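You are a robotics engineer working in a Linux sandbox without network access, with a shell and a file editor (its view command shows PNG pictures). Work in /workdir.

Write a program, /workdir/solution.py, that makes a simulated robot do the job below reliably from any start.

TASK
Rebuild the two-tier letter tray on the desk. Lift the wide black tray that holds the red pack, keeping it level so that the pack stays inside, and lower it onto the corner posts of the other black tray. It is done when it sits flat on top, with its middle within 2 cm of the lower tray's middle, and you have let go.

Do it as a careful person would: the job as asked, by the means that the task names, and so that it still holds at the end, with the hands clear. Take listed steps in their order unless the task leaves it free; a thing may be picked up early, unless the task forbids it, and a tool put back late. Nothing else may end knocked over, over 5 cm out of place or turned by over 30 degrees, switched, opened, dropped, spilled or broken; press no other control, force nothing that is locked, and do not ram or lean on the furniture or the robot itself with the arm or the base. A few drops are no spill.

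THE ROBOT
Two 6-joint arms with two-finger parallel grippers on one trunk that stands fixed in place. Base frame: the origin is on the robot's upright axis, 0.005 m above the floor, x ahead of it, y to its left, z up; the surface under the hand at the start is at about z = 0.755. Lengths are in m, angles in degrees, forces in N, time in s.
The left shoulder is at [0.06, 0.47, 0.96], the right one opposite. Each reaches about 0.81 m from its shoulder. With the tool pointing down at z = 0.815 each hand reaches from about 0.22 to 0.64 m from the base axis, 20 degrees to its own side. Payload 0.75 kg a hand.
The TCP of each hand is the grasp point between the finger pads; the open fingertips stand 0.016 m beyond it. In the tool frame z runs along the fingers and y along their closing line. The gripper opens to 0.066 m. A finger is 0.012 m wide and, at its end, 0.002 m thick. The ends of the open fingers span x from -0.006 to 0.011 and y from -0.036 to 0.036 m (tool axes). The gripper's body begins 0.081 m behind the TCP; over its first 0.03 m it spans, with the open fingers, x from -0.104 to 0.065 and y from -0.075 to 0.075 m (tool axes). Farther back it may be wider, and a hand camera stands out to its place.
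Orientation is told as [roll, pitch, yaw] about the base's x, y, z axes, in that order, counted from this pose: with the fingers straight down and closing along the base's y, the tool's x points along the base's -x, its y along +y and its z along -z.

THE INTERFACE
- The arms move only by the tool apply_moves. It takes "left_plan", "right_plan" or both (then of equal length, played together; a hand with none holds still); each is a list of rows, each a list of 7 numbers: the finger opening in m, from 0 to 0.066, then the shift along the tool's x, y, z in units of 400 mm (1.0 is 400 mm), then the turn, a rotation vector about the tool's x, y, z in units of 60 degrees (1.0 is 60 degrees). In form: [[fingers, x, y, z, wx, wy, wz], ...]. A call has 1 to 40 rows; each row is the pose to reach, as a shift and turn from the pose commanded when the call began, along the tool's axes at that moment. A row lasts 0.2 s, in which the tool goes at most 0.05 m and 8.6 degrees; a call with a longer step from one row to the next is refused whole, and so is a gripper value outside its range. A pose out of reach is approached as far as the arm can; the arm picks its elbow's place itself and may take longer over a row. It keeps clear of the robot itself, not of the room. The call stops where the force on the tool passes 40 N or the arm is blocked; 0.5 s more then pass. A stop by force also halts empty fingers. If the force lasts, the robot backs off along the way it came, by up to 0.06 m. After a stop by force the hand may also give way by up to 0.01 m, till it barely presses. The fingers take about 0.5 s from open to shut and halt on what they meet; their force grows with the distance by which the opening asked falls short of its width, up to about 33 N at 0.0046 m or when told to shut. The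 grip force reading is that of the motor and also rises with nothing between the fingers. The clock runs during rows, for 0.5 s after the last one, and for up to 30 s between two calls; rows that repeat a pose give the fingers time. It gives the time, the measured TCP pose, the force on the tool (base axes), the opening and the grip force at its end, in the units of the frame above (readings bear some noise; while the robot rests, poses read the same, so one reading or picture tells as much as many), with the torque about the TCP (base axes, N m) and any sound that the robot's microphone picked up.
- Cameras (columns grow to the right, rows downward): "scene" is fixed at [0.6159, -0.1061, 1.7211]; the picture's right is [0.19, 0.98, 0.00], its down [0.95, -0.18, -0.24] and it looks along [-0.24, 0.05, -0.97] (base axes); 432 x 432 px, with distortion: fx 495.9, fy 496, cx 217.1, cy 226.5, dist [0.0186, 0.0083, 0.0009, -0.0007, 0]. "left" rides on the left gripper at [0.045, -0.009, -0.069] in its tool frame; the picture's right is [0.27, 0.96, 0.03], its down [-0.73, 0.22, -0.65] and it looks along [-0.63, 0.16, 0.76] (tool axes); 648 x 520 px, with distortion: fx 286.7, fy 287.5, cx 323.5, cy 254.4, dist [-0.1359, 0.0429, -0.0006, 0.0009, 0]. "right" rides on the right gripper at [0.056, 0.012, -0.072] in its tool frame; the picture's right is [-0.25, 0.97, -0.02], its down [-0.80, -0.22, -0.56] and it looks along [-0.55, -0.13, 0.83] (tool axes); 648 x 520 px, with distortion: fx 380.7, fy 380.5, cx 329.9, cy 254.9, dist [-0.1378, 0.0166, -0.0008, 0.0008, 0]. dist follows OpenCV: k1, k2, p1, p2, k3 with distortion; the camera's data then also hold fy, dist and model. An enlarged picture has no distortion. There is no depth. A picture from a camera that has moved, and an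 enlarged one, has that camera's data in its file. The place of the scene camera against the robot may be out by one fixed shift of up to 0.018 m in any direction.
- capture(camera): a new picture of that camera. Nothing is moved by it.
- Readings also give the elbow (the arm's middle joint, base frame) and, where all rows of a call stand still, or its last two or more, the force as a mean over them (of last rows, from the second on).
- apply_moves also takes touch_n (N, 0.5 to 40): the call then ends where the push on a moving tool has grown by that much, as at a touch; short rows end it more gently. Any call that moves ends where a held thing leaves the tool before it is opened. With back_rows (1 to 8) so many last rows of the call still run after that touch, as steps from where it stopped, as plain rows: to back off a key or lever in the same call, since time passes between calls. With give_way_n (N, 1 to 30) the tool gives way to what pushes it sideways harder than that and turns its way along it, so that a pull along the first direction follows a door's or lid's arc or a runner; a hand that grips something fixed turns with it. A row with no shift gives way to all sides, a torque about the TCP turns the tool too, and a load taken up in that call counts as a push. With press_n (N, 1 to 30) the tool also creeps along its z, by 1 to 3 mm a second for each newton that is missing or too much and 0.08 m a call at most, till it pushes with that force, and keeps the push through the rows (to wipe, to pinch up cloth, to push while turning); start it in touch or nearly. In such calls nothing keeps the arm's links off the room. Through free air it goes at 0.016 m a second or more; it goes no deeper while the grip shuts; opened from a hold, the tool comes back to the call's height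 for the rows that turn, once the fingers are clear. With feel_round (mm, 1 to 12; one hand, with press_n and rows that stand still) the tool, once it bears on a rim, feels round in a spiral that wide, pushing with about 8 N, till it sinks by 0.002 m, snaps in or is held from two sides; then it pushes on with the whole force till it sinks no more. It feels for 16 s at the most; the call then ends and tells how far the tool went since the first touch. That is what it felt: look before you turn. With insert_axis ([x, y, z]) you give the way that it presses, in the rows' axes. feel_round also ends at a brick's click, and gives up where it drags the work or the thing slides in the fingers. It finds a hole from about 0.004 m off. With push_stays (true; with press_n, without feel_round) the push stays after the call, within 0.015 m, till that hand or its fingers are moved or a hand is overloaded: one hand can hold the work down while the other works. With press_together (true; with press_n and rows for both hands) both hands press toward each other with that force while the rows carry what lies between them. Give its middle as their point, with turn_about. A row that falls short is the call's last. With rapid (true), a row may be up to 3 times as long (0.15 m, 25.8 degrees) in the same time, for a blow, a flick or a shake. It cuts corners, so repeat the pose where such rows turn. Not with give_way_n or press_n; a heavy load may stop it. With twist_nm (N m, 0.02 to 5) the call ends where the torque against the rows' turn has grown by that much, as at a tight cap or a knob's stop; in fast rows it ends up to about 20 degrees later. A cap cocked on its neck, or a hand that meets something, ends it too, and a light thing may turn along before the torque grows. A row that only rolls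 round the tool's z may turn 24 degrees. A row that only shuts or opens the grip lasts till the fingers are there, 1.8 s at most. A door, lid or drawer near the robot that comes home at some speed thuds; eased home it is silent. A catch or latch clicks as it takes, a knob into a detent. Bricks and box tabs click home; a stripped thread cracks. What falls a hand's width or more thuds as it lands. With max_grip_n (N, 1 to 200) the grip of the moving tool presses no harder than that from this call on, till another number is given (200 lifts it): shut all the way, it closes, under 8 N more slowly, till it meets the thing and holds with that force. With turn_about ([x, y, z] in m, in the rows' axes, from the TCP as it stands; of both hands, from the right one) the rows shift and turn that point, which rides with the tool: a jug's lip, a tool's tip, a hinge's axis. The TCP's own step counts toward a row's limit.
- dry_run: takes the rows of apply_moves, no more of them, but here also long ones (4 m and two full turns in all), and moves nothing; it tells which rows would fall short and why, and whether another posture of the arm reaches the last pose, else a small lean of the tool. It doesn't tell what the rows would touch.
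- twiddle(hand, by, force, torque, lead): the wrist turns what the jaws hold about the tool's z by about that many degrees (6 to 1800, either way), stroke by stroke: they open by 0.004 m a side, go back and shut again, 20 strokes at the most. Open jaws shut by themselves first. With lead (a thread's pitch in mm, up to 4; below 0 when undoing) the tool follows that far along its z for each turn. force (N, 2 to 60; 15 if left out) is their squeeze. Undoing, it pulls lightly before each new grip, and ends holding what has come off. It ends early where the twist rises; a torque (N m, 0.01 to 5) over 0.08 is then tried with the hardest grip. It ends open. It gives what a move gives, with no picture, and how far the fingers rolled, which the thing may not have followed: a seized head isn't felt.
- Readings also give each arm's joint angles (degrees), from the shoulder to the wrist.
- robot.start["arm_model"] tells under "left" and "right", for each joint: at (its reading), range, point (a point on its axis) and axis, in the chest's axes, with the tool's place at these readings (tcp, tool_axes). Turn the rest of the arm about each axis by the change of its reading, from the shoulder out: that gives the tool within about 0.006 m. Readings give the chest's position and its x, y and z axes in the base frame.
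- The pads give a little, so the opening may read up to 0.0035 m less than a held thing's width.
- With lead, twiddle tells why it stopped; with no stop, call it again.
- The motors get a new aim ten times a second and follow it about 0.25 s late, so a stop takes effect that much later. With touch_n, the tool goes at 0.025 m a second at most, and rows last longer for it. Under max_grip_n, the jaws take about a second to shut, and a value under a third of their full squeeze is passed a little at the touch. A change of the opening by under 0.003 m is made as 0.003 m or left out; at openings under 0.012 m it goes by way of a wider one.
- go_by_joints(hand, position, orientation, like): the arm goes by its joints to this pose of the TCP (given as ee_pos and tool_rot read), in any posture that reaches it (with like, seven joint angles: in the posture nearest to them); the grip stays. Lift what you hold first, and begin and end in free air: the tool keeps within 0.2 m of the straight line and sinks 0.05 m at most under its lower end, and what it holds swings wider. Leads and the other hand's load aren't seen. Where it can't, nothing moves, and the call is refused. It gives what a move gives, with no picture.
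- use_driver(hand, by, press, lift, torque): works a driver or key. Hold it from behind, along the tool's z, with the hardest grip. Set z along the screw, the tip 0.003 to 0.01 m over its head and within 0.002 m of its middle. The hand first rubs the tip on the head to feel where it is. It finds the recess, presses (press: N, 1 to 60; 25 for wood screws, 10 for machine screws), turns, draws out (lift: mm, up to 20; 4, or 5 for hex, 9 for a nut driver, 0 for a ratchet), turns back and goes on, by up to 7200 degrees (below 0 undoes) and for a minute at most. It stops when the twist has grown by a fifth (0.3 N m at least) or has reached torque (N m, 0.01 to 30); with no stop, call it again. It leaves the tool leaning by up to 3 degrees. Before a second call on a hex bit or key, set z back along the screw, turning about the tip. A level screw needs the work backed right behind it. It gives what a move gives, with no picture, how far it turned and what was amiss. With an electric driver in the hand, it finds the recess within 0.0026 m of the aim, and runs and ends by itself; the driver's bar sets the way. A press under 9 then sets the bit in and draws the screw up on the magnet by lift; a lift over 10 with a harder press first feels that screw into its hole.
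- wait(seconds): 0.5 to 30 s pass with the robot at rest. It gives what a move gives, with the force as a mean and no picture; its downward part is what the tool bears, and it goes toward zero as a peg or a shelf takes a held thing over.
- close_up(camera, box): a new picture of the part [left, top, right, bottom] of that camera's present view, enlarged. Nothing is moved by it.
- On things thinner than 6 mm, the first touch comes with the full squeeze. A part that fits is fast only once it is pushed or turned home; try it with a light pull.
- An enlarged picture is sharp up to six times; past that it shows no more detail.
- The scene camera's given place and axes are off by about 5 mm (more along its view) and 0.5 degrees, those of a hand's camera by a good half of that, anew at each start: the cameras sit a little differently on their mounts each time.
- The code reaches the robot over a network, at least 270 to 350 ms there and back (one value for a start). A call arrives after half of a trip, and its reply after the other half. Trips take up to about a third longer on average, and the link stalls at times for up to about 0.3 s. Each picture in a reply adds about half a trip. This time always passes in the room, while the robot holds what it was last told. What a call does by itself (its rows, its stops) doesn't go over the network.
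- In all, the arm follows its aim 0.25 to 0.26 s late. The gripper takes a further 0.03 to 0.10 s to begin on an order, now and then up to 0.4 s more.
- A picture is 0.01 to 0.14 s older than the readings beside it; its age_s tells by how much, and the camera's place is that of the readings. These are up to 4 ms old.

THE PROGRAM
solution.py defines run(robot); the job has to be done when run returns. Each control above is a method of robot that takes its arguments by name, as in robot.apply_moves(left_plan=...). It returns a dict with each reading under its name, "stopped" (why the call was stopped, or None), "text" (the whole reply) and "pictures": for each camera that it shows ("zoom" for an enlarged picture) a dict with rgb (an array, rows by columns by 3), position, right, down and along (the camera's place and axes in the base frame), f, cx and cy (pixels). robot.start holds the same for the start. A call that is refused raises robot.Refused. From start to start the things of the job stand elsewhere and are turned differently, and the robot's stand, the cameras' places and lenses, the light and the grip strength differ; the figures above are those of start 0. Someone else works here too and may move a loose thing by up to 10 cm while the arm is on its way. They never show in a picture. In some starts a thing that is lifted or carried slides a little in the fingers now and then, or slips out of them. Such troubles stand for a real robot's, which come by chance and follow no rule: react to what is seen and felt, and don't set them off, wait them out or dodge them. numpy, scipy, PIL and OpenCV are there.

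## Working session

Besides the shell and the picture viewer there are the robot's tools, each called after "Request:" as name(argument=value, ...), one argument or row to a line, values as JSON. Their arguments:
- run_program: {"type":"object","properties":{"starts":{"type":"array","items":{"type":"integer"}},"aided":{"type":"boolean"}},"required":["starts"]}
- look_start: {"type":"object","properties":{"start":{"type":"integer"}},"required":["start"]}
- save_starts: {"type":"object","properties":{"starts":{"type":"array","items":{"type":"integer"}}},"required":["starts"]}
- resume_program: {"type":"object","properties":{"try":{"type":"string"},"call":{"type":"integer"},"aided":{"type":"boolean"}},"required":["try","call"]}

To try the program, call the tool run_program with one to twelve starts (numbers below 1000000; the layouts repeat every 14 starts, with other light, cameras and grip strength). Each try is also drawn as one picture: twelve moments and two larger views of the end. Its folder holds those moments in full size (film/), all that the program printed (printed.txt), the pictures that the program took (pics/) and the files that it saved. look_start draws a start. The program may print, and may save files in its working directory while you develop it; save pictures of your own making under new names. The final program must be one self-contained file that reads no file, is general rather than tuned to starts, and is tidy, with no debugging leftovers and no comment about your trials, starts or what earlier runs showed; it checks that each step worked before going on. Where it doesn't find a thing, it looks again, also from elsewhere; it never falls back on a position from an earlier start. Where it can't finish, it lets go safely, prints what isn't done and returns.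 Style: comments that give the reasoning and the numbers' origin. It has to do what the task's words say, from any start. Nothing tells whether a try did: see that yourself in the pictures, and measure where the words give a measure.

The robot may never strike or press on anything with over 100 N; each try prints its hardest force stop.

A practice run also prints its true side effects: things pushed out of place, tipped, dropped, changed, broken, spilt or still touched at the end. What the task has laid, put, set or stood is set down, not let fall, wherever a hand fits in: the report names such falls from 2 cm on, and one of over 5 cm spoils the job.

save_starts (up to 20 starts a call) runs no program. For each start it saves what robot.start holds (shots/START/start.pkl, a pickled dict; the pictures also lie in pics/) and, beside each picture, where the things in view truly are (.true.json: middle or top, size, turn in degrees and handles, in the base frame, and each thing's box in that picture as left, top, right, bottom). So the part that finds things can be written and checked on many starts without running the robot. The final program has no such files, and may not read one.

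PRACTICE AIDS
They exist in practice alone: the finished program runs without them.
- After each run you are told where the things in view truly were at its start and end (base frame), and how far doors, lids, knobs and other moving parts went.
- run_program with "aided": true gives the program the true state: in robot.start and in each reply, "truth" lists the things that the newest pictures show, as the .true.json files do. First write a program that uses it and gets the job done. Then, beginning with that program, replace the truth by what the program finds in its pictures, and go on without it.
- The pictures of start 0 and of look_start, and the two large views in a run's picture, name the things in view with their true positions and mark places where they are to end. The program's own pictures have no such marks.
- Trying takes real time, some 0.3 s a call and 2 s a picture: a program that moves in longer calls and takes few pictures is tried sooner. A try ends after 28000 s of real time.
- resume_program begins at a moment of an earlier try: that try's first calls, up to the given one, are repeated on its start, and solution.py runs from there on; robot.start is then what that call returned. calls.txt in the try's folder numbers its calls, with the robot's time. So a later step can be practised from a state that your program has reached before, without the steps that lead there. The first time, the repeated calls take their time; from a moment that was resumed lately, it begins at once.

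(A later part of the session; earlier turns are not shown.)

View /workdir/v/left_a.png

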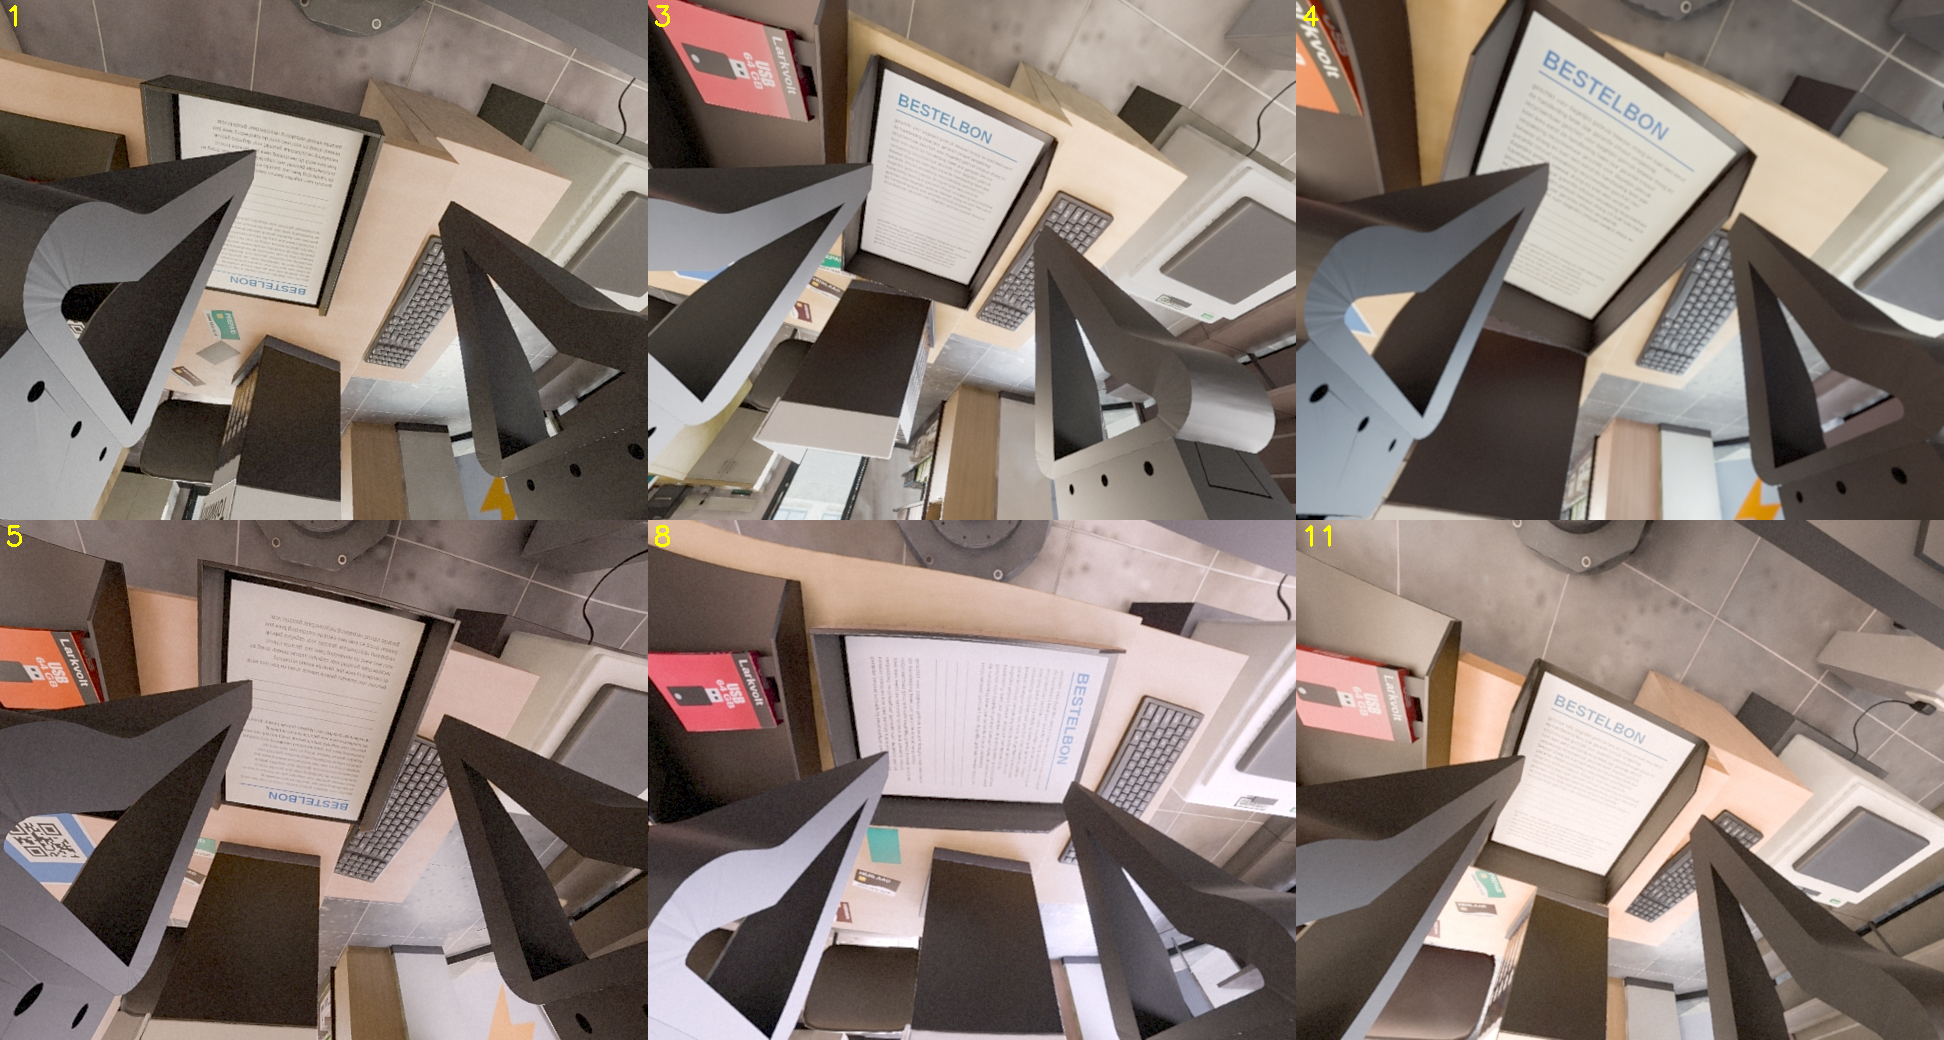

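View /workdir/v/right_a.png

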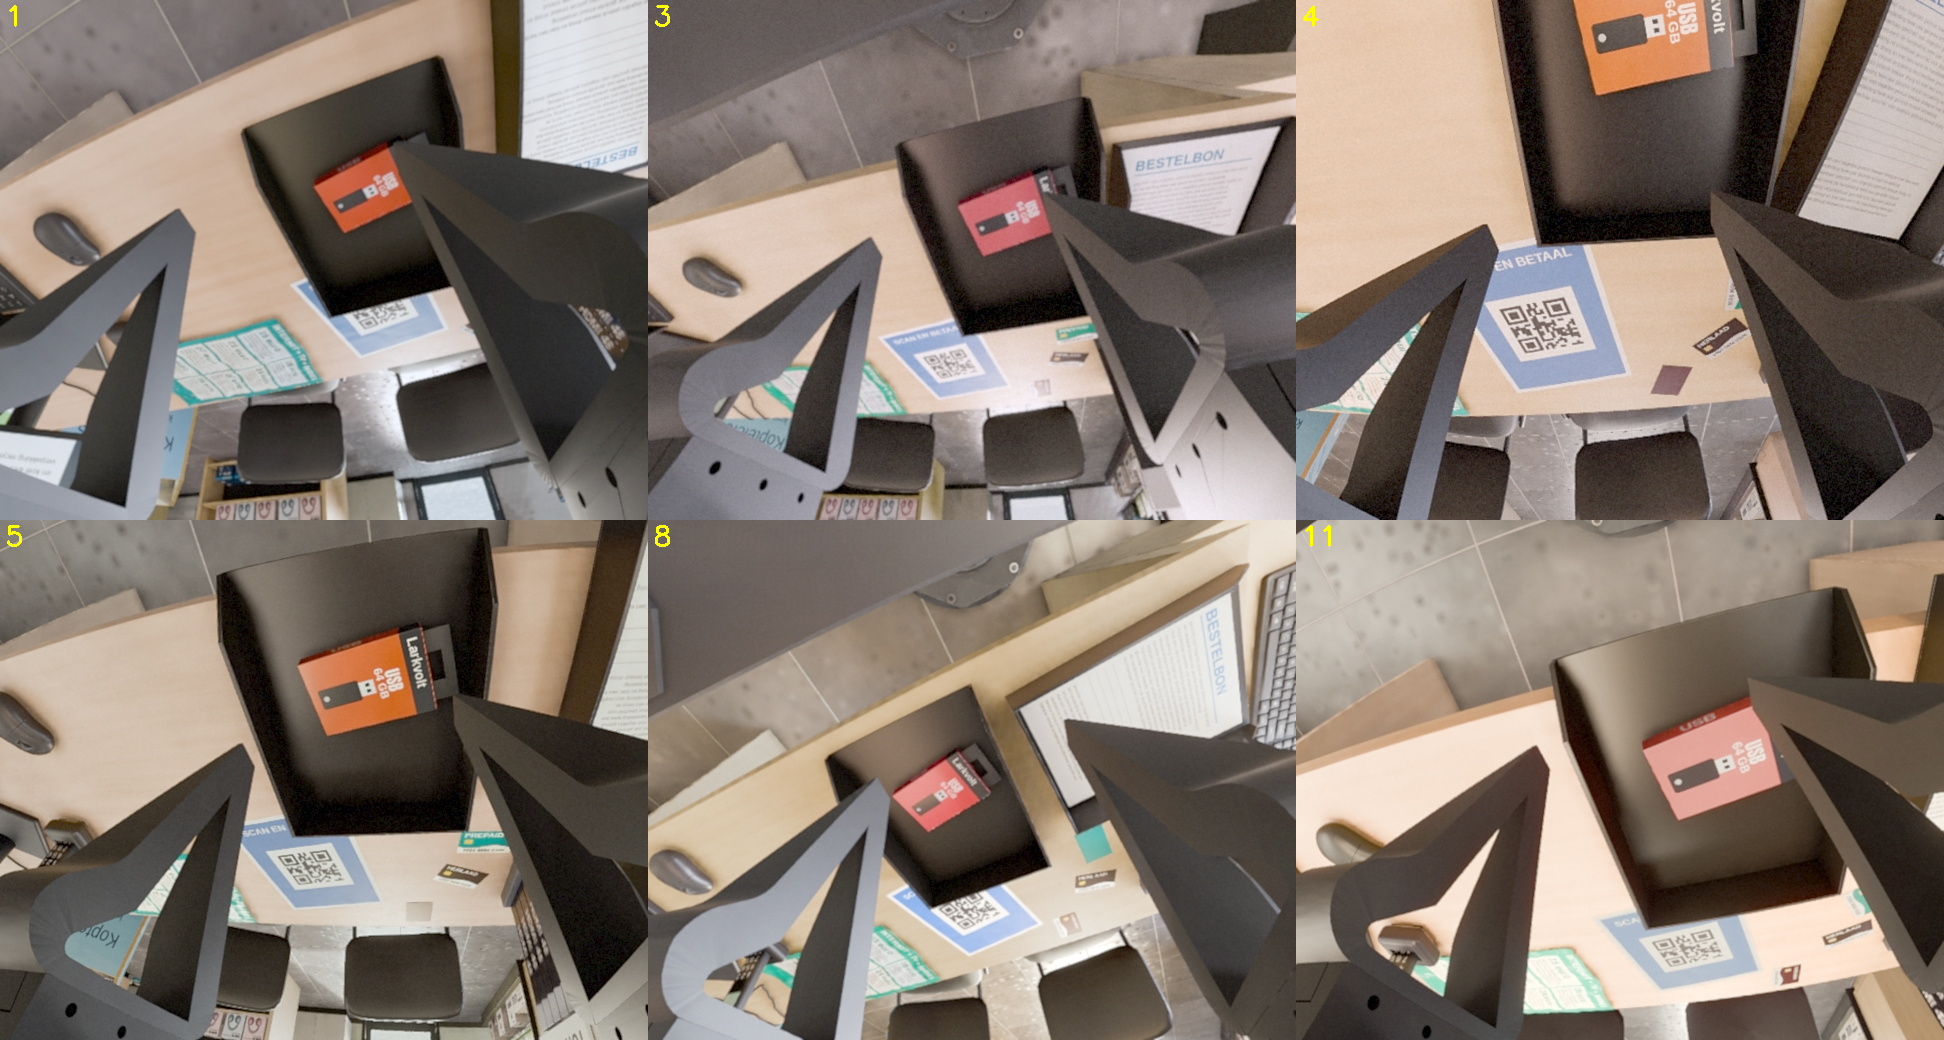

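Request:
run_program(
  starts=[3],
  aided=true,
)

```text
start 3: the program ran to its end; ended at 5 s after 10 calls; force stops 0; side effects: none; picture: runs/002_start3/film.png
truly, at the start (base frame, m): upper letter tray middle [0.451, -0.064, 0.795], turned -1.0 degrees; lower letter tray middle [0.523, 0.195, 0.795], turned -3.0 degrees; memory stick pack middle [0.417, -0.043, 0.777], turned 9.0 degrees; order form middle [0.523, 0.195, 0.768], its own corners [[0.665, 0.082, 0.768], [0.677, 0.291, 0.769], [0.381, 0.309, 0.769], [0.368, 0.1, 0.768]], 100% lying open
truly, at the end (base frame, m): upper letter tray middle [0.451, -0.064, 0.795], turned -1.0 degrees; lower letter tray middle [0.523, 0.195, 0.795], turned -3.0 degrees; memory stick pack middle [0.417, -0.043, 0.777], turned 9.0 degrees; order form middle [0.523, 0.195, 0.768], its own corners [[0.665, 0.082, 0.768], [0.677, 0.291, 0.769], [0.381, 0.309, 0.769], [0.368, 0.1, 0.768]], 100% lying open
[{'name': 'upper letter tray', 'centre': [0.451, -0.064, 0.795], 'size': [0.32, 0.236, 0.06], 'yaw': -1.0, 'tilt': 0, 'foot_top_z': [0.765, 0.825]}, {'name': 'lower letter tray', 'centre': [0.523, 0.195, 0.795], 'size': [0.32, 0.236, 0.06], 'yaw': -3.0, 'tilt': 0, 'foot_top_z': [0.765, 0.825]}, {'name': 'memory stick pack', 'centre': [0.417, -0.043, 0.777], 'size': [0.09, 0.019, 0.154], 'yaw': 9.0, 'tilt': 90, 'foot_top_z': [0.768, 0.787]}, {'name': 'order form', 'centre': [0.523, 0.195, 0.768], 'corners': [[0.677, 0.291, 0.769], [0.381, 0.309, 0.769], [0.368, 0.1, 0.768], [0.665, 0.082, 0.768]], 'top_z': 0.769, 'own_corners': [[0.665, 0.082, 0.768], [0.677, 0.291, 0.769], [0.381, 0.309, 0.769], [0.368, 0.1, 0.768]], 'lies_open': 1.0}]
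['Refused', 'start']
1.95 times; it has an f, cx and cy of its own
1.95 times; it has an f, cx and cy of its own
```

```bash
cd /workdir && ls -R runs/ | head -60; cat runs/002_start3/calls.txt; python3 -c "
import pickle,numpy as np,cv2
o=pickle.load(open('runs/002_start3/zooms.pkl','rb'))
print(o[0].keys())
ims=[]
for r in o:
    p=r['pictures']['zoom']; print({k:(v if k!='rgb' else v.shape) for k,v in p.items()})
    im=np.array(p['rgb'])[:,:,::-1]; im=(255*(im/255.)**0.55).astype(np.uint8); ims.append(cv2.resize(im,(400,400)))
cv2.imwrite('v/z.png',np.vstack([np.hstack(ims[:5]),np.hstack(ims[5:])]))
"
```

```text
runs/:
002_start3

runs/002_start3:
calls.txt
film
film.png
pics
printed.txt
solution.py
zooms.pkl

runs/002_start3/film:
00_0s.png
01_0s.png
02_0s.png
03_0s.png
04_0s.png
05_0s.png
06_5s.png
07_5s.png
08_5s.png
09_5s.png
10_5s.png
11_5s.png

runs/002_start3/pics:
000_left.json
000_left.png
000_right.json
000_right.png
000_scene.json
000_scene.png
001_zoom.json
001_zoom.png
002_zoom.json
002_zoom.png
003_zoom.json
003_zoom.png
004_zoom.json
004_zoom.png
005_zoom.json
005_zoom.png
006_zoom.json
006_zoom.png
007_zoom.json
007_zoom.png
008_zoom.json
008_zoom.png
009_zoom.json
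009_zoom.png
010_zoom.json
010_zoom.png
1 0.2 s close_up
2 0.7 s close_up
3 1.2 s close_up
4 1.6 s close_up
5 2.1 s close_up
6 2.6 s close_up
7 3.1 s close_up
8 3.6 s close_up
9 4.0 s close_up
10 4.5 s close_up
dict_keys(['stopped', 'text', '1.95 times; it has an f, cx and cy of its own', 'truth', 'pictures'])
{'position': array([0.6404, 0.136 , 1.7218]), 'right': array([-0.2376,  0.9714,  0.    ]), 'down': array([ 0.9475,  0.2318, -0.2203]), 'along': array([-0.214 , -0.0524, -0.9754]), 'f': 1027.7, 'cx': 378.0, 'cy': 240.4, 'age_s': 0.095, 'rgb': (432, 432, 3)}
{'position': array([0.6404, 0.136 , 1.7218]), 'right': array([-0.2376,  0.9714,  0.    ]), 'down': array([ 0.9475,  0.2318, -0.2203]), 'along': array([-0.214 , -0.0524, -0.9754]), 'f': 3755.9, 'cx': 1042.1, 'cy': 940.3, 'age_s': 0.106, 'rgb': (432, 432, 3)}
{'position': array([0.6404, 0.136 , 1.7218]), 'right': array([-0.2376,  0.9714,  0.    ]), 'down': array([ 0.9475,  0.2318, -0.2203]), 'along': array([-0.214 , -0.0524, -0.9754]), 'f': 3786.9, 'cx': 240.3, 'cy': 743.1, 'age_s': 0.084, 'rgb': (432, 432, 3)}
{'position': array([0.6404, 0.136 , 1.7218]), 'right': array([-0.2376,  0.9714,  0.    ]), 'down': array([ 0.9475,  0.2318, -0.2203]), 'along': array([-0.214 , -0.0524, -0.9754]), 'f': 3740.5, 'cx': 1410.5, 'cy': -150.8, 'age_s': 0.095, 'rgb': (432, 432, 3)}
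{'position': array([0.6404, 0.136 , 1.7218]), 'right': array([-0.2376,  0.9714,  0.    ]), 'down': array([ 0.9475,  0.2318, -0.2203]), 'along': array([-0.214 , -0.0524, -0.9754]), 'f': 3776.5, 'cx': 556.5, 'cy': -389.4, 'age_s': 0.083, 'rgb': (432, 432, 3)}
{'position': array([0.6404, 0.136 , 1.7218]), 'right': array([-0.2376,  0.9714,  0.    ]), 'down': array([ 0.9475,  0.2318, -0.2203]), 'along': array([-0.214 , -0.0524, -0.9754]), 'f': 1027.0, 'cx': 122.0, 'cy': 97.1, 'age_s': 0.094, 'rgb': (432, 432, 3)}
{'position': array([0.6404, 0.136 , 1.7218]), 'right': array([-0.2376,  0.9714,  0.    ]), 'down': array([ 0.9475,  0.2318, -0.2203]), 'along': array([-0.214 , -0.0524, -0.9754]), 'f': 3792.1, 'cx': 125.0, 'cy': 470.9, 'age_s': 0.095, 'rgb': (432, 432, 3)}
{'position': array([0.6404, 0.136 , 1.7218]), 'right': array([-0.2376,  0.9714,  0.    ]), 'down': array([ 0.9475,  0.2318, -0.2203]), 'along': array([-0.214 , -0.0524, -0.9754]), 'f': 3760.9, 'cx': -705.1, 'cy': 226.5, 'age_s': 0.107, 'rgb': (432, 432, 3)}
{'position': array([0.6404, 0.136 , 1.7218]), 'right': array([-0.2376,  0.9714,  0.    ]), 'down': array([ 0.9475,  0.2318, -0.2203]), 'along': array([-0.214 , -0.0524, -0.9754]), 'f': 3771.3, 'cx': 484.6, 'cy': -682.8, 'age_s': 0.084, 'rgb': (432, 432, 3)}
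{'position': array([0.6404, 0.136 , 1.7218]), 'right': array([-0.2376,  0.9714,  0.    ]), 'down': array([ 0.9475,  0.2318, -0.2203]), 'along': array([-0.214 , -0.0524, -0.9754]), 'f': 3740.5, 'cx': -403.0, 'cy': -955.2, 'age_s': 0.096, 'rgb': (432, 432, 3)}
```

View /workdir/v/z.png

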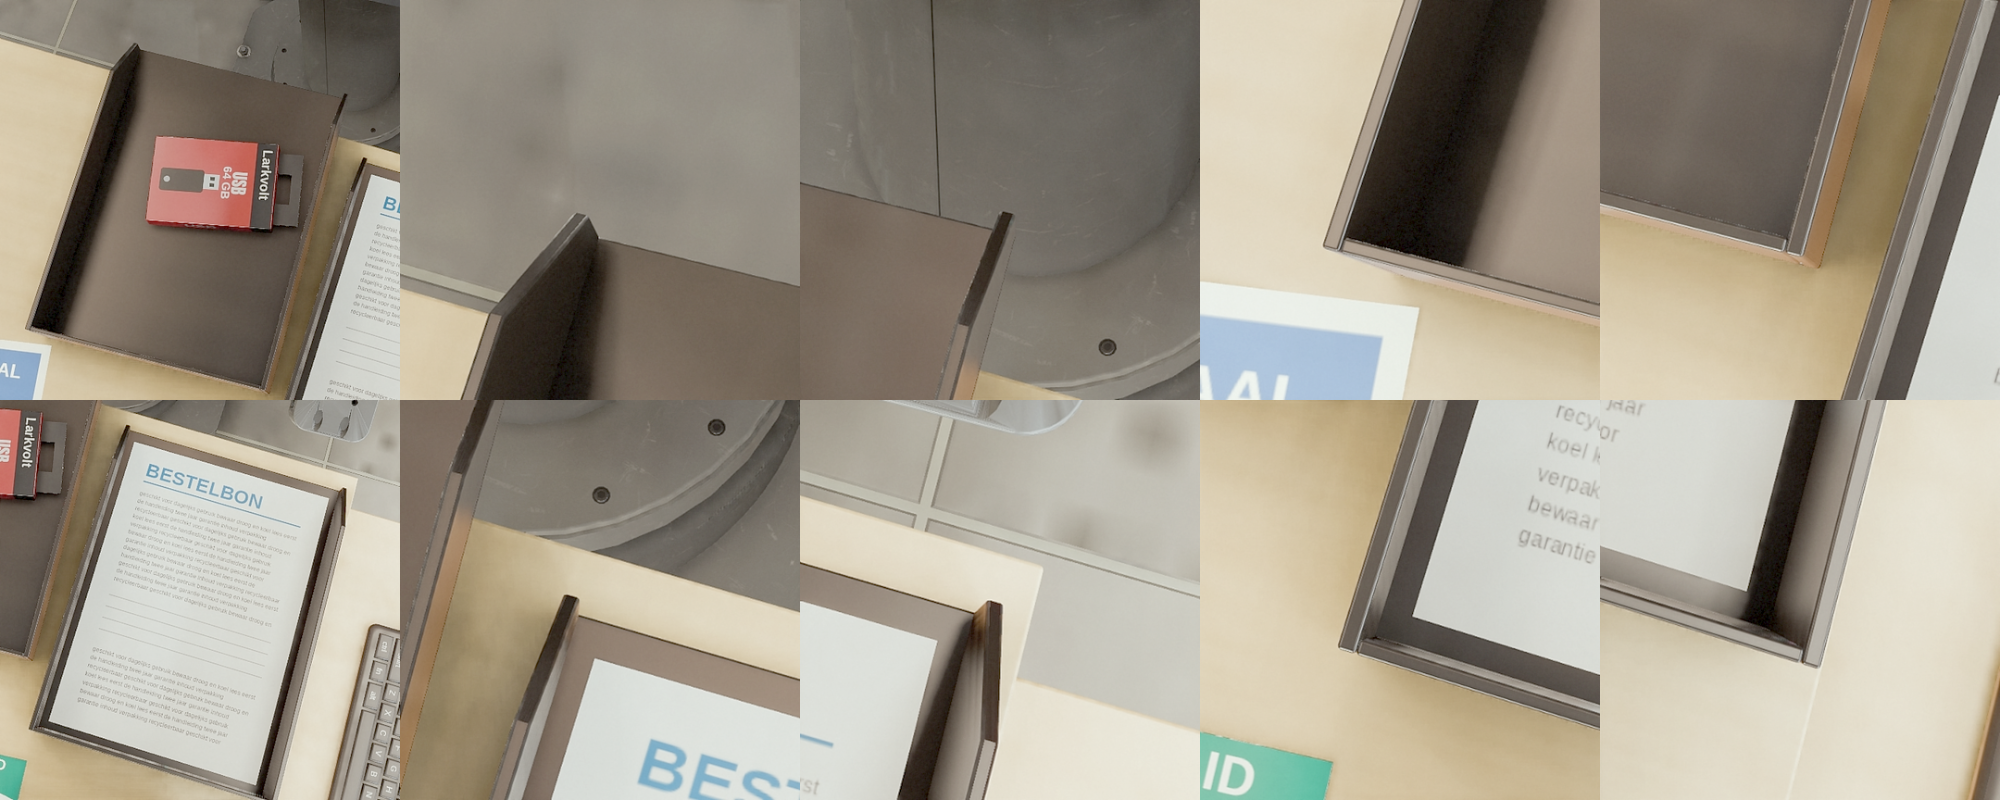

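View /workdir/runs/002_start3/film.png

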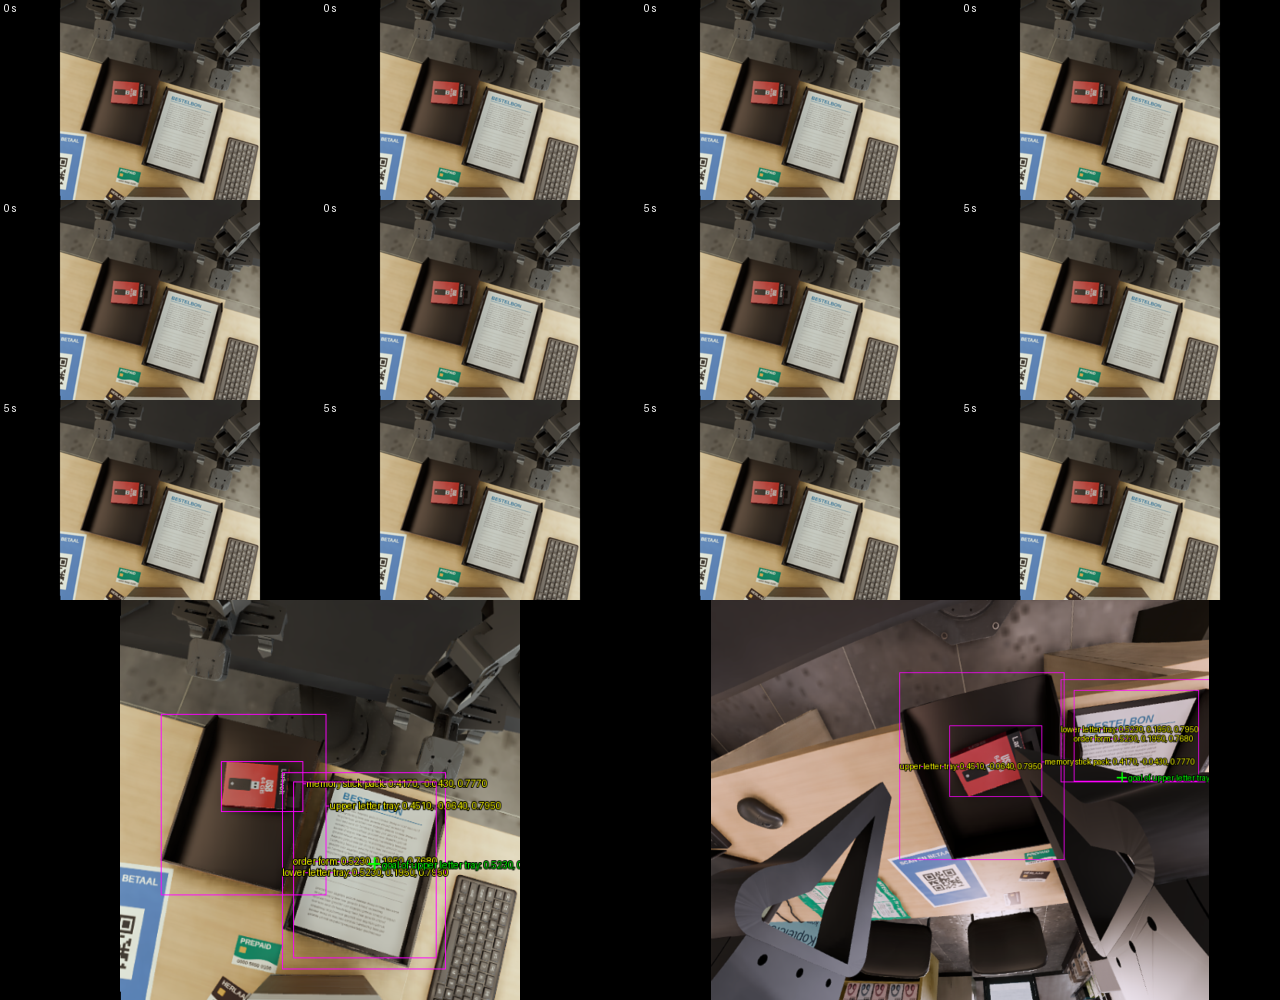

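```bash
cd /workdir && mkdir -p dev && cat > dev/exp_base.py <<'E'
import numpy as np, pickle
from scipy.spatial.transform import Rotation as Rot
R0=np.diag([-1.,1,-1])
def rz(a): return Rot.from_euler('z',a,degrees=True).as_matrix()
def ry(a): return Rot.from_euler('y',a,degrees=True).as_matrix()
def rx(a): return Rot.from_euler('x',a,degrees=True).as_matrix()
np.set_printoptions(precision=4,suppress=True,linewidth=200)
class A:
    def __init__(s,robot):
        s.r=robot; s.s=dict(robot.start); s.g={'left':.066,'right':.066}; s.log=[]
    def pose(s,h):
        return np.array(s.s[h+'_ee_pos']), Rot.from_euler('xyz',s.s[h+'_tool_rot'],degrees=True).as_matrix()@R0
    def thing(s,n):
        return [t for t in s.s['truth'] if n in t['name']][0]
    def rel(s,h,dp,dR=np.eye(3),g=None,v=.03,w=6,hold=0,**kw):
        p,R=s.pose(h)
        if g is not None: s.g[h]=g
        d=R.T@np.array(dp,float); rv=R.T@Rot.from_matrix(dR).as_rotvec(degrees=True)
        n=int(max(1,np.ceil(np.linalg.norm(d)/v),np.ceil(np.linalg.norm(rv)/w)))
        rows=[[s.g[h],*(d*k/n/.4),*(rv*k/n/60)] for k in range(1,n+1)]
        rows+= [rows[-1]]*hold
        o=s.r.apply_moves(**{h+'_plan':[[float(x) for x in r] for r in rows]},**kw); s.s.update(o); s.last=o
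        return o
    def go(s,h,P,RR,tag='',**kw):
        p,R=s.pose(h)
        o=s.rel(h,np.array(P)-p,RR@R.T,**kw)
        p,R=s.pose(h)
        print(tag,'t',o['time_s'],'err',(p-P)*1000,Rot.from_matrix(R@RR.T).as_rotvec(degrees=True).round(1),'F',o[h+'_wrist_force'],o[h+'_torque'],o[h+'_gripper_width'],o[h+'_grasp_force'],o['stopped'])
        return o
    def cap(s,c,tag=''):
        o=s.r.capture(camera=c); s.s.update(o); s.log.append((tag,dict(s.s))); return o
    def tr(s):
        for t in s.s['truth']:
            if 'tray' in t['name'] or 'pack' in t['name']: print('     ',t)
E
cp dev/exp_base.py solution.py; cat >> solution.py <<'E'
def run(robot):
    a=A(robot); h='right'
    U=a.thing('upper'); L=a.thing('lower')
    Ru=rz(U['yaw']); top=U['foot_top_z'][1]
    G=np.array(U['centre'])+Ru@[0.005,-.116,0]; G[2]=top-.025
    Rg=Ru@ry(-30)@R0
    o=a.go(h,G+[0,0,.12],Rg,'above'); print(o['text'],o.keys(),o.get('pictures',{}).keys())
    a.go(h,G+[0,0,.12],Rg,'again')
    a.go(h,G+[0,0,.12],Rg,'again')
    o=a.cap('right','above'); print(o['text'],o.keys())
    a.go(h,G+[0,0,.06],Rg,'near',g=.04)
    a.cap('right','near')
    a.go(h,G,Rg,'down',v=.015)
    a.go(h,G,Rg,'down',v=.015)
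    a.cap('right','down')
    o=a.rel(h,[0,0,0],g=0,hold=3); print(o['text']); a.cap('right','shut'); a.tr()
    a.go(h,G+[0,0,.03],Rg,'lift',v=.005); a.cap('right','lift'); a.tr()
    a.go(h,G+[0,0,.11],Rg,'lift',v=.01); a.cap('right','lift'); a.tr()
    a.go(h,G+[0,0,.11],Rg,'lift',v=.01); a.cap('scene','lift'); a.tr()
    o=robot.wait(seconds=5); print(o['text']); a.cap('left','lift'); a.tr()
    print(robot.dry_run(right_plan=[[0,0,1.5,0,0,0,0]]))
    a.go(h,G+[0,0,.0],Rg,'down',v=.01); a.cap('right','down'); a.tr()
    a.rel(h,[0,0,0],g=.04,hold=3)
    a.go(h,G+[0,0,.1],Rg,'up'); a.cap('right','up'); a.tr()
    pickle.dump(a.log,open('log.pkl','wb'))
E
```

```text
(no output)
```

Request:
run_program(
  starts=[7],
  aided=true,
)

```text
start 7: the program ran to its end; ended at 33 s after 25 calls; force stops 0; side effects: none; picture: runs/003_start7/film.png
truly, at the start (base frame, m): upper letter tray middle [0.484, -0.175, 0.788], turned 4.0 degrees; lower letter tray middle [0.466, 0.132, 0.788], turned -5.0 degrees; order form middle [0.466, 0.132, 0.762], its own corners [[0.604, 0.013, 0.761], [0.623, 0.223, 0.762], [0.328, 0.25, 0.762], [0.309, 0.041, 0.761]], 100% lying open; memory stick pack middle [0.449, -0.157, 0.771], turned 14.0 degrees; HDMI cable box middle [0.745, 0.189, 0.886], turned 99.0 degrees
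truly, at the end (base frame, m): upper letter tray middle [0.498, -0.17, 0.788], turned 4.0 degrees; lower letter tray middle [0.466, 0.132, 0.788], turned -5.0 degrees; memory stick pack middle [0.463, -0.152, 0.771], turned 14.0 degrees; order form middle [0.466, 0.132, 0.762], its own corners [[0.604, 0.013, 0.761], [0.623, 0.223, 0.762], [0.328, 0.25, 0.762], [0.309, 0.041, 0.761]], 100% lying open; payment leaflet middle [0.777, -0.251, 0.759], its own corners [[0.946, -0.318, 0.758], [0.896, -0.114, 0.758], [0.608, -0.184, 0.758], [0.657, -0.388, 0.759]], 100% lying open; prepaid card middle [0.694, 0.032, 0.759], turned 90.0 degrees; HDMI cable box middle [0.745, 0.189, 0.886], turned 99.0 degrees; top-up card middle [0.789, 0.022, 0.759], turned 43.0 degrees
er tray', 'centre': [0.483, -0.177, 0.89], 'size': [0.32, 0.236, 0.06], 'yaw': 4.0, 'tilt': 4, 'foot_top_z': [0.847, 0.933]}, {'name': 'lower letter tray', 'centre': [0.466, 0.132, 0.788], 'size': [0.32, 0.236, 0.06], 'yaw': -5.0, 'tilt': 0, 'foot_top_z': [0.758, 0.818]}, {'name': 'memory stick pack', 'centre': [0.449, -0.16, 0.87], 'size': [0.091, 0.019, 0.154], 'yaw': 14.0, 'tilt': 94, 'foot_top_z': [0.854, 0.886]}, {'name': 'order form', 'centre': [0.466, 0.132, 0.762], 'corners': [[0.328, 0.25, 0.762], [0.309, 0.041, 0.761], [0.604, 0.013, 0.761], [0.623, 0.223, 0.762]], 'top_z': 0.762, 'own_corners': [[0.604, 0.013, 0.761], [0.623, 0.223, 0.762], [0.328, 0.25, 0.762], [0.309, 0.041, 0.761]], 'lies_open': 1.0}, {'name': 'payment leaflet', 'centre': [0.777, -0.251, 0.759], 'corners': [[0.896, -0.114, 0.758], [0.607, -0.184, 0.759], [0.657, -0.388, 0.759], [0.946, -0.318, 0.758]], 'top_z': 0.759, 'own_corners': [[0.946, -0.318, 0.758], [0.896, -0.114, 0.758], [0.607, -0.184, 0.759], [0.657, -0.388, 0.759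]], 'lies_open': 1.0}, {'name': 'prepaid card', 'centre': [0.694, 0.032, 0.759], 'size': [0.086, 0.054, 0.001], 'yaw': 90.0, 'tilt': 0, 'foot_top_z': [0.758, 0.759]}, {'name': 'HDMI cable box', 'centre': [0.745, 0.189, 0.886], 'size': [0.145, 0.024, 0.207], 'yaw': 99.0, 'tilt': 0, 'foot_top_z': [0.782, 0.99]}], 'pictures': {}}
down t 29.1 err [11.4204  7.0686 23.6   ] [ 1.3 -2.6 -0.2] F [2.0, 1.6, 3.9] [-0.53, 0.29, -0.22] 0.0047 32.6 None
      {'name': 'upper letter tray', 'centre': [0.496, -0.169, 0.804], 'size': [0.32, 0.236, 0.06], 'yaw': 4.0, 'tilt': 4, 'foot_top_z': [0.758, 0.849]}
      {'name': 'lower letter tray', 'centre': [0.466, 0.132, 0.788], 'size': [0.32, 0.236, 0.06], 'yaw': -5.0, 'tilt': 0, 'foot_top_z': [0.758, 0.818]}
      {'name': 'memory stick pack', 'centre': [0.462, -0.152, 0.783], 'size': [0.091, 0.019, 0.154], 'yaw': 14.0, 'tilt': 93, 'foot_top_z': [0.767, 0.799]}
up t 32.7 err [ -5.1796  -1.3314 -17.1   ] [-0.5  1.3  0.1] F [-1.2, -2.0, -8.7] [0.19, -0.22, 0.13] 0.0397 0.0 None
      {'name': 'upper letter tray', 'centre': [0.498, -0.17, 0.788], 'size': [0.32, 0.236, 0.06], 'yaw': 4.0, 'tilt': 0, 'foot_top_z': [0.758, 0.818]}
      {'name': 'lower letter tray', 'centre': [0.466, 0.132, 0.788], 'size': [0.32, 0.236, 0.06], 'yaw': -5.0, 'tilt': 0, 'foot_top_z': [0.758, 0.818]}
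      {'name': 'memory stick pack', 'centre': [0.463, -0.152, 0.771], 'size': [0.091, 0.019, 0.154], 'yaw': 14.0, 'tilt': 90, 'foot_top_z': [0.761, 0.78]}
```

```bash
cd /workdir && grep -v "'lower letter tray', 'centre': \[0.466, 0.132, 0.788\], 'size': \[0.32, 0.236, 0.06\], 'yaw': -5.0, 'tilt': 0, 'foot_top_z': \[0.758, 0.818\]}$" runs/003_start7/printed.txt | grep -v "^left_\|^chest\|  {'name': 'memory" | cut -c1-420; python3 -c "
import pickle,numpy as np,cv2
o=pickle.load(open('runs/003_start7/log.pkl','rb'))
ims=[]
for tag,r in o:
    for c,p in r['pictures'].items():
        im=np.array(p['rgb'])[:,:,::-1]; im=(255*(im/255.)**0.6).astype(np.uint8); im=cv2.resize(im,(486,390)); cv2.putText(im,tag+' '+c,(5,25),0,0.8,(0,255,255),2); ims.append(im)
cv2.imwrite('v/z.png',np.vstack([np.hstack(ims[:4]),np.hstack(ims[4:8])]))
"
```

```text
above t 2.7 err [-1.0796  0.4686  5.9   ] [ 0.6 -0.1 -0.1] F [3.2, 2.2, 6.7] [-0.13, 0.29, -0.12] 0.0659 0.1 None
time_s: 2.7
right_ee_pos: [0.496, -0.2899, 0.9189]
right_tool_rot: [0.7, -30.1, 3.5]
right_wrist_force: [3.2, 2.2, 6.7]
right_torque: [-0.13, 0.29, -0.12]
right_gripper_width: 0.0659
right_grasp_force: 0.1
right_joint angles: [27.0, 11.4, 0.0, 108.7, -20.1, 33.3, 37.6]
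right_elbow: [0.165, -0.4158, 1.2419]
right joints allow a turn about the tool's z of: [130.0, -210.0]
again t 3.7 err [ 1.4204  0.2686 -0.3   ] [ 0.2 -0.4  0.1] F [1.6, 1.8, 6.1] [-0.05, 0.21, -0.18] 0.0659 0.0 None
again t 4.7 err [ 0.3204 -0.4314 -1.4   ] [ 0.  -0.   0.2] F [-2.2, -1.5, 2.0] [0.16, -0.3, 0.14] 0.0659 0.1 None
taken dict_keys(['stopped', 'text', 'taken', 'truth', 'pictures'])
near t 6.3 err [ 1.5204 -0.6314  3.9   ] [-0.3 -0.  -0.4] F [2.9, 1.5, 5.1] [-0.19, 0.23, -0.16] 0.0401 0.0 None
down t 8.5 err [-0.8796  1.9686 -0.8   ] [ 0.3  0.  -0. ] F [2.6, 2.8, 4.9] [-0.27, 0.2, -0.24] 0.0401 0.0 None
down t 9.6 err [ 0.1204  0.0686 -1.5   ] [-0.1 -0.   0.2] F [2.8, 3.2, 3.7] [-0.31, 0.2, -0.22] 0.0401 0.1 None
time_s: 11.8
right_ee_pos: [0.4974, -0.2902, 0.7916]
right_tool_rot: [0.1, -30.1, 4.0]
right_wrist_force: [3.3, 2.7, 3.9]
right_mean force: [3.74, 2.86, 3.52]
right_torque: [-0.03, 0.3, -0.22]
right_gripper_width: 0.0046
right_grasp_force: 32.6
right_joint angles: [27.1, 27.5, 0.0, 113.8, -47.3, 15.4, 66.4]
right_elbow: [0.2298, -0.3831, 1.199]
right joints allow a turn about the tool's z of: [110.0, -240.0]
      {'name': 'upper letter tray', 'centre': [0.484, -0.177, 0.788], 'size': [0.32, 0.236, 0.06], 'yaw': 4.0, 'tilt': 0, 'foot_top_z': [0.758, 0.818]}
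lift t 14.4 err [ -8.4796  -3.2314 -19.7   ] [-1.1  2.5  0.2] F [-2.4, -1.4, -10.0] [0.31, -0.47, 0.17] 0.0046 32.7 None
      {'name': 'upper letter tray', 'centre': [0.475, -0.18, 0.795], 'size': [0.32, 0.236, 0.06], 'yaw': 4.0, 'tilt': 2, 'foot_top_z': [0.758, 0.832]}
lift t 17.8 err [-2.9796 -2.1314 -5.8   ] [-0.7  0.5  0.6] F [2.8, 2.5, -11.5] [-0.37, -0.12, 0.05] 0.0046 33.2 None
      {'name': 'upper letter tray', 'centre': [0.48, -0.179, 0.885], 'size': [0.32, 0.236, 0.06], 'yaw': 4.0, 'tilt': 4, 'foot_top_z': [0.844, 0.926]}
lift t 19.2 err [-0.3796 -0.7314 -0.3   ] [-0.4  0.1  0.3] F [-0.1, -1.8, -13.1] [-0.12, -0.24, 0.13] 0.0046 32.9 None
      {'name': 'upper letter tray', 'centre': [0.483, -0.177, 0.89], 'size': [0.32, 0.236, 0.06], 'yaw': 4.0, 'tilt': 4, 'foot_top_z': [0.848, 0.933]}
time_s: 25.4
right_ee_pos: [0.4968, -0.291, 0.9029]
right_tool_rot: [-0.5, -29.9, 4.5]
right_wrist_force: [0.4, -2.1, -13.7]
right_mean force: [-0.01, -1.8, -13.5]
right_torque: [-0.14, -0.25, 0.14]
right_gripper_width: 0.0047
right_grasp_force: 33.1
right_joint angles: [27.2, 13.3, 0.0, 109.5, -22.6, 31.5, 39.4]
right_elbow: [0.1731, -0.4121, 1.2378]
      {'name': 'upper letter tray', 'centre': [0.483, -0.177, 0.89], 'size': [0.32, 0.236, 0.06], 'yaw': 4.0, 'tilt': 4, 'foot_top_z': [0.847, 0.933]}
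{'stopped': None, 'text': 'right hand would fall short: row 1 (row 1: the arm is stretched; short by 0.272 m and 0.0 degrees; no clear posture reaches the last pose from here)', 'right hand would fall short': 'row 1 (row 1: the arm is stretched; short by 0.272 m and 0.0 degrees; no clear posture reaches the last pose from here)', 'truth': [{'name': 'upper letter tray', 'centre': [0.483, -0.177, 0.89], 'size': [0.32, 
down t 29.1 err [11.4204  7.0686 23.6   ] [ 1.3 -2.6 -0.2] F [2.0, 1.6, 3.9] [-0.53, 0.29, -0.22] 0.0047 32.6 None
      {'name': 'upper letter tray', 'centre': [0.496, -0.169, 0.804], 'size': [0.32, 0.236, 0.06], 'yaw': 4.0, 'tilt': 4, 'foot_top_z': [0.758, 0.849]}
up t 32.7 err [ -5.1796  -1.3314 -17.1   ] [-0.5  1.3  0.1] F [-1.2, -2.0, -8.7] [0.19, -0.22, 0.13] 0.0397 0.0 None
      {'name': 'upper letter tray', 'centre': [0.498, -0.17, 0.788], 'size': [0.32, 0.236, 0.06], 'yaw': 4.0, 'tilt': 0, 'foot_top_z': [0.758, 0.818]}
```

View /workdir/v/z.png

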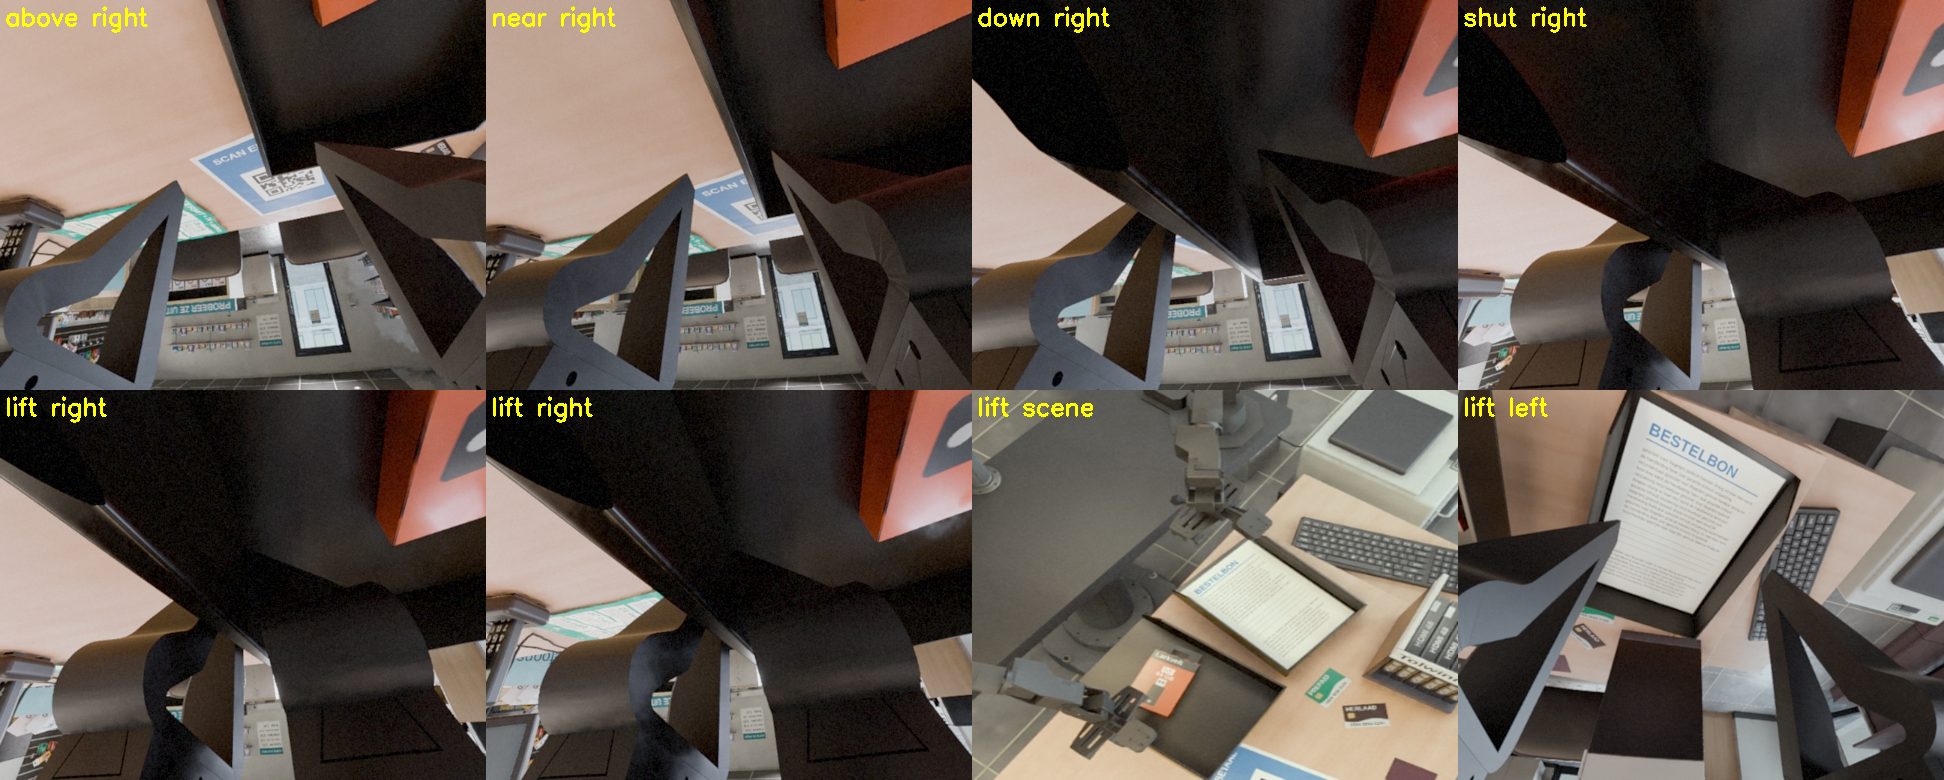

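```bash
cd /workdir && cat >> dev/exp_base.py <<'E'
SH={'left':np.array([.06,.47,.96]),'right':np.array([.06,-.47,.96])}
def fk(h,q,jac=False):
    R1=rz(q[0]);R2=R1@ry(q[1]);E=SH[h]+R2@[.06,0,.3];R3=R2@ry(q[2]);W=E+R3@[0,0,.3]
    R4=R3@rz(q[3]);R5=R4@ry(q[4]);R=R5@rz(q[5]);P=W+R@[0,0,.1997]
    if not jac: return P,R
    ax=[np.array([0,0,1.]),R1[:,1],R1[:,1],R3[:,2],R4[:,1],R[:,2]];pt=[SH[h],SH[h],E,W,W,W]
    return np.array([np.r_[np.cross(a,P-p),a] for a,p in zip(ax,pt)]).T
def ik(h,P,R):
    w=P-R[:,2]*.1997-SH[h]; a1=np.degrees(np.arctan2(w[1],w[0])); r=np.hypot(*w[:2]); d=np.linalg.norm(w)
    L1=np.hypot(.06,.3); off=np.degrees(np.arctan2(.06,.3))
    b=np.arccos(np.clip((d*d-L1*L1-.09)/(2*L1*.3),-1,1))
    a2=np.degrees(np.arctan2(r,w[2])-np.arctan2(.3*np.sin(b),L1+.3*np.cos(b)))-off; a3=np.degrees(b)+off
    M=(rz(a1)@ry(a2+a3)).T@R
    return np.r_[a1,a2,a3,np.degrees([np.arctan2(M[1,2],M[0,2]),np.arccos(M[2,2]),np.arctan2(M[2,1],-M[2,0])])]
E
cp dev/exp_base.py solution.py; cat >> solution.py <<'E'
def run(robot):
    a=A(robot); h='right'
    cmd=list(a.pose(h)); log=[]
    def goq(q,tag,g=.066,v=.03):
        P,R=fk(h,q); d=cmd[1].T@(P-cmd[0]); rv=Rot.from_matrix(cmd[1].T@R).as_rotvec(degrees=True)
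        n=int(max(1,np.ceil(np.linalg.norm(d)/v),np.ceil(np.linalg.norm(rv)/(v*200))))
        rows=[[g,*(d*k/n/.4),*(rv*k/n/60)] for k in range(1,n+1)]
        o=robot.apply_moves(**{h+'_plan':[[float(x) for x in r] for r in rows]}); a.s.update(o); cmd[:]=P,R
        log.append((tag,np.array(q),ik(h,*a.pose(h)),o))
    q0=ik(h,np.array([.45,-.15,.95]),R0)
    goq(q0,'go')
    for k in list(range(0,10))+list(range(10,-10,-1))+list(range(-10,1)):
        goq(q0+k*.3,'ramp',v=.005)
    for k in (4,0,-4,0): goq(q0+k,'slow',v=.005)
    for k in (4,0,-4,0): goq(q0+k,'fast',v=.03)
    for P in ([.35,-.4,1.0],[.55,-.3,.95],[.4,0,.95],[.45,-.15,.95]): goq(ik(h,np.array(P)-[0,.1,0],rz(30)@R0),'far')
    pickle.dump(log,open('log.pkl','wb'))
E
```

```text
(no output)
```

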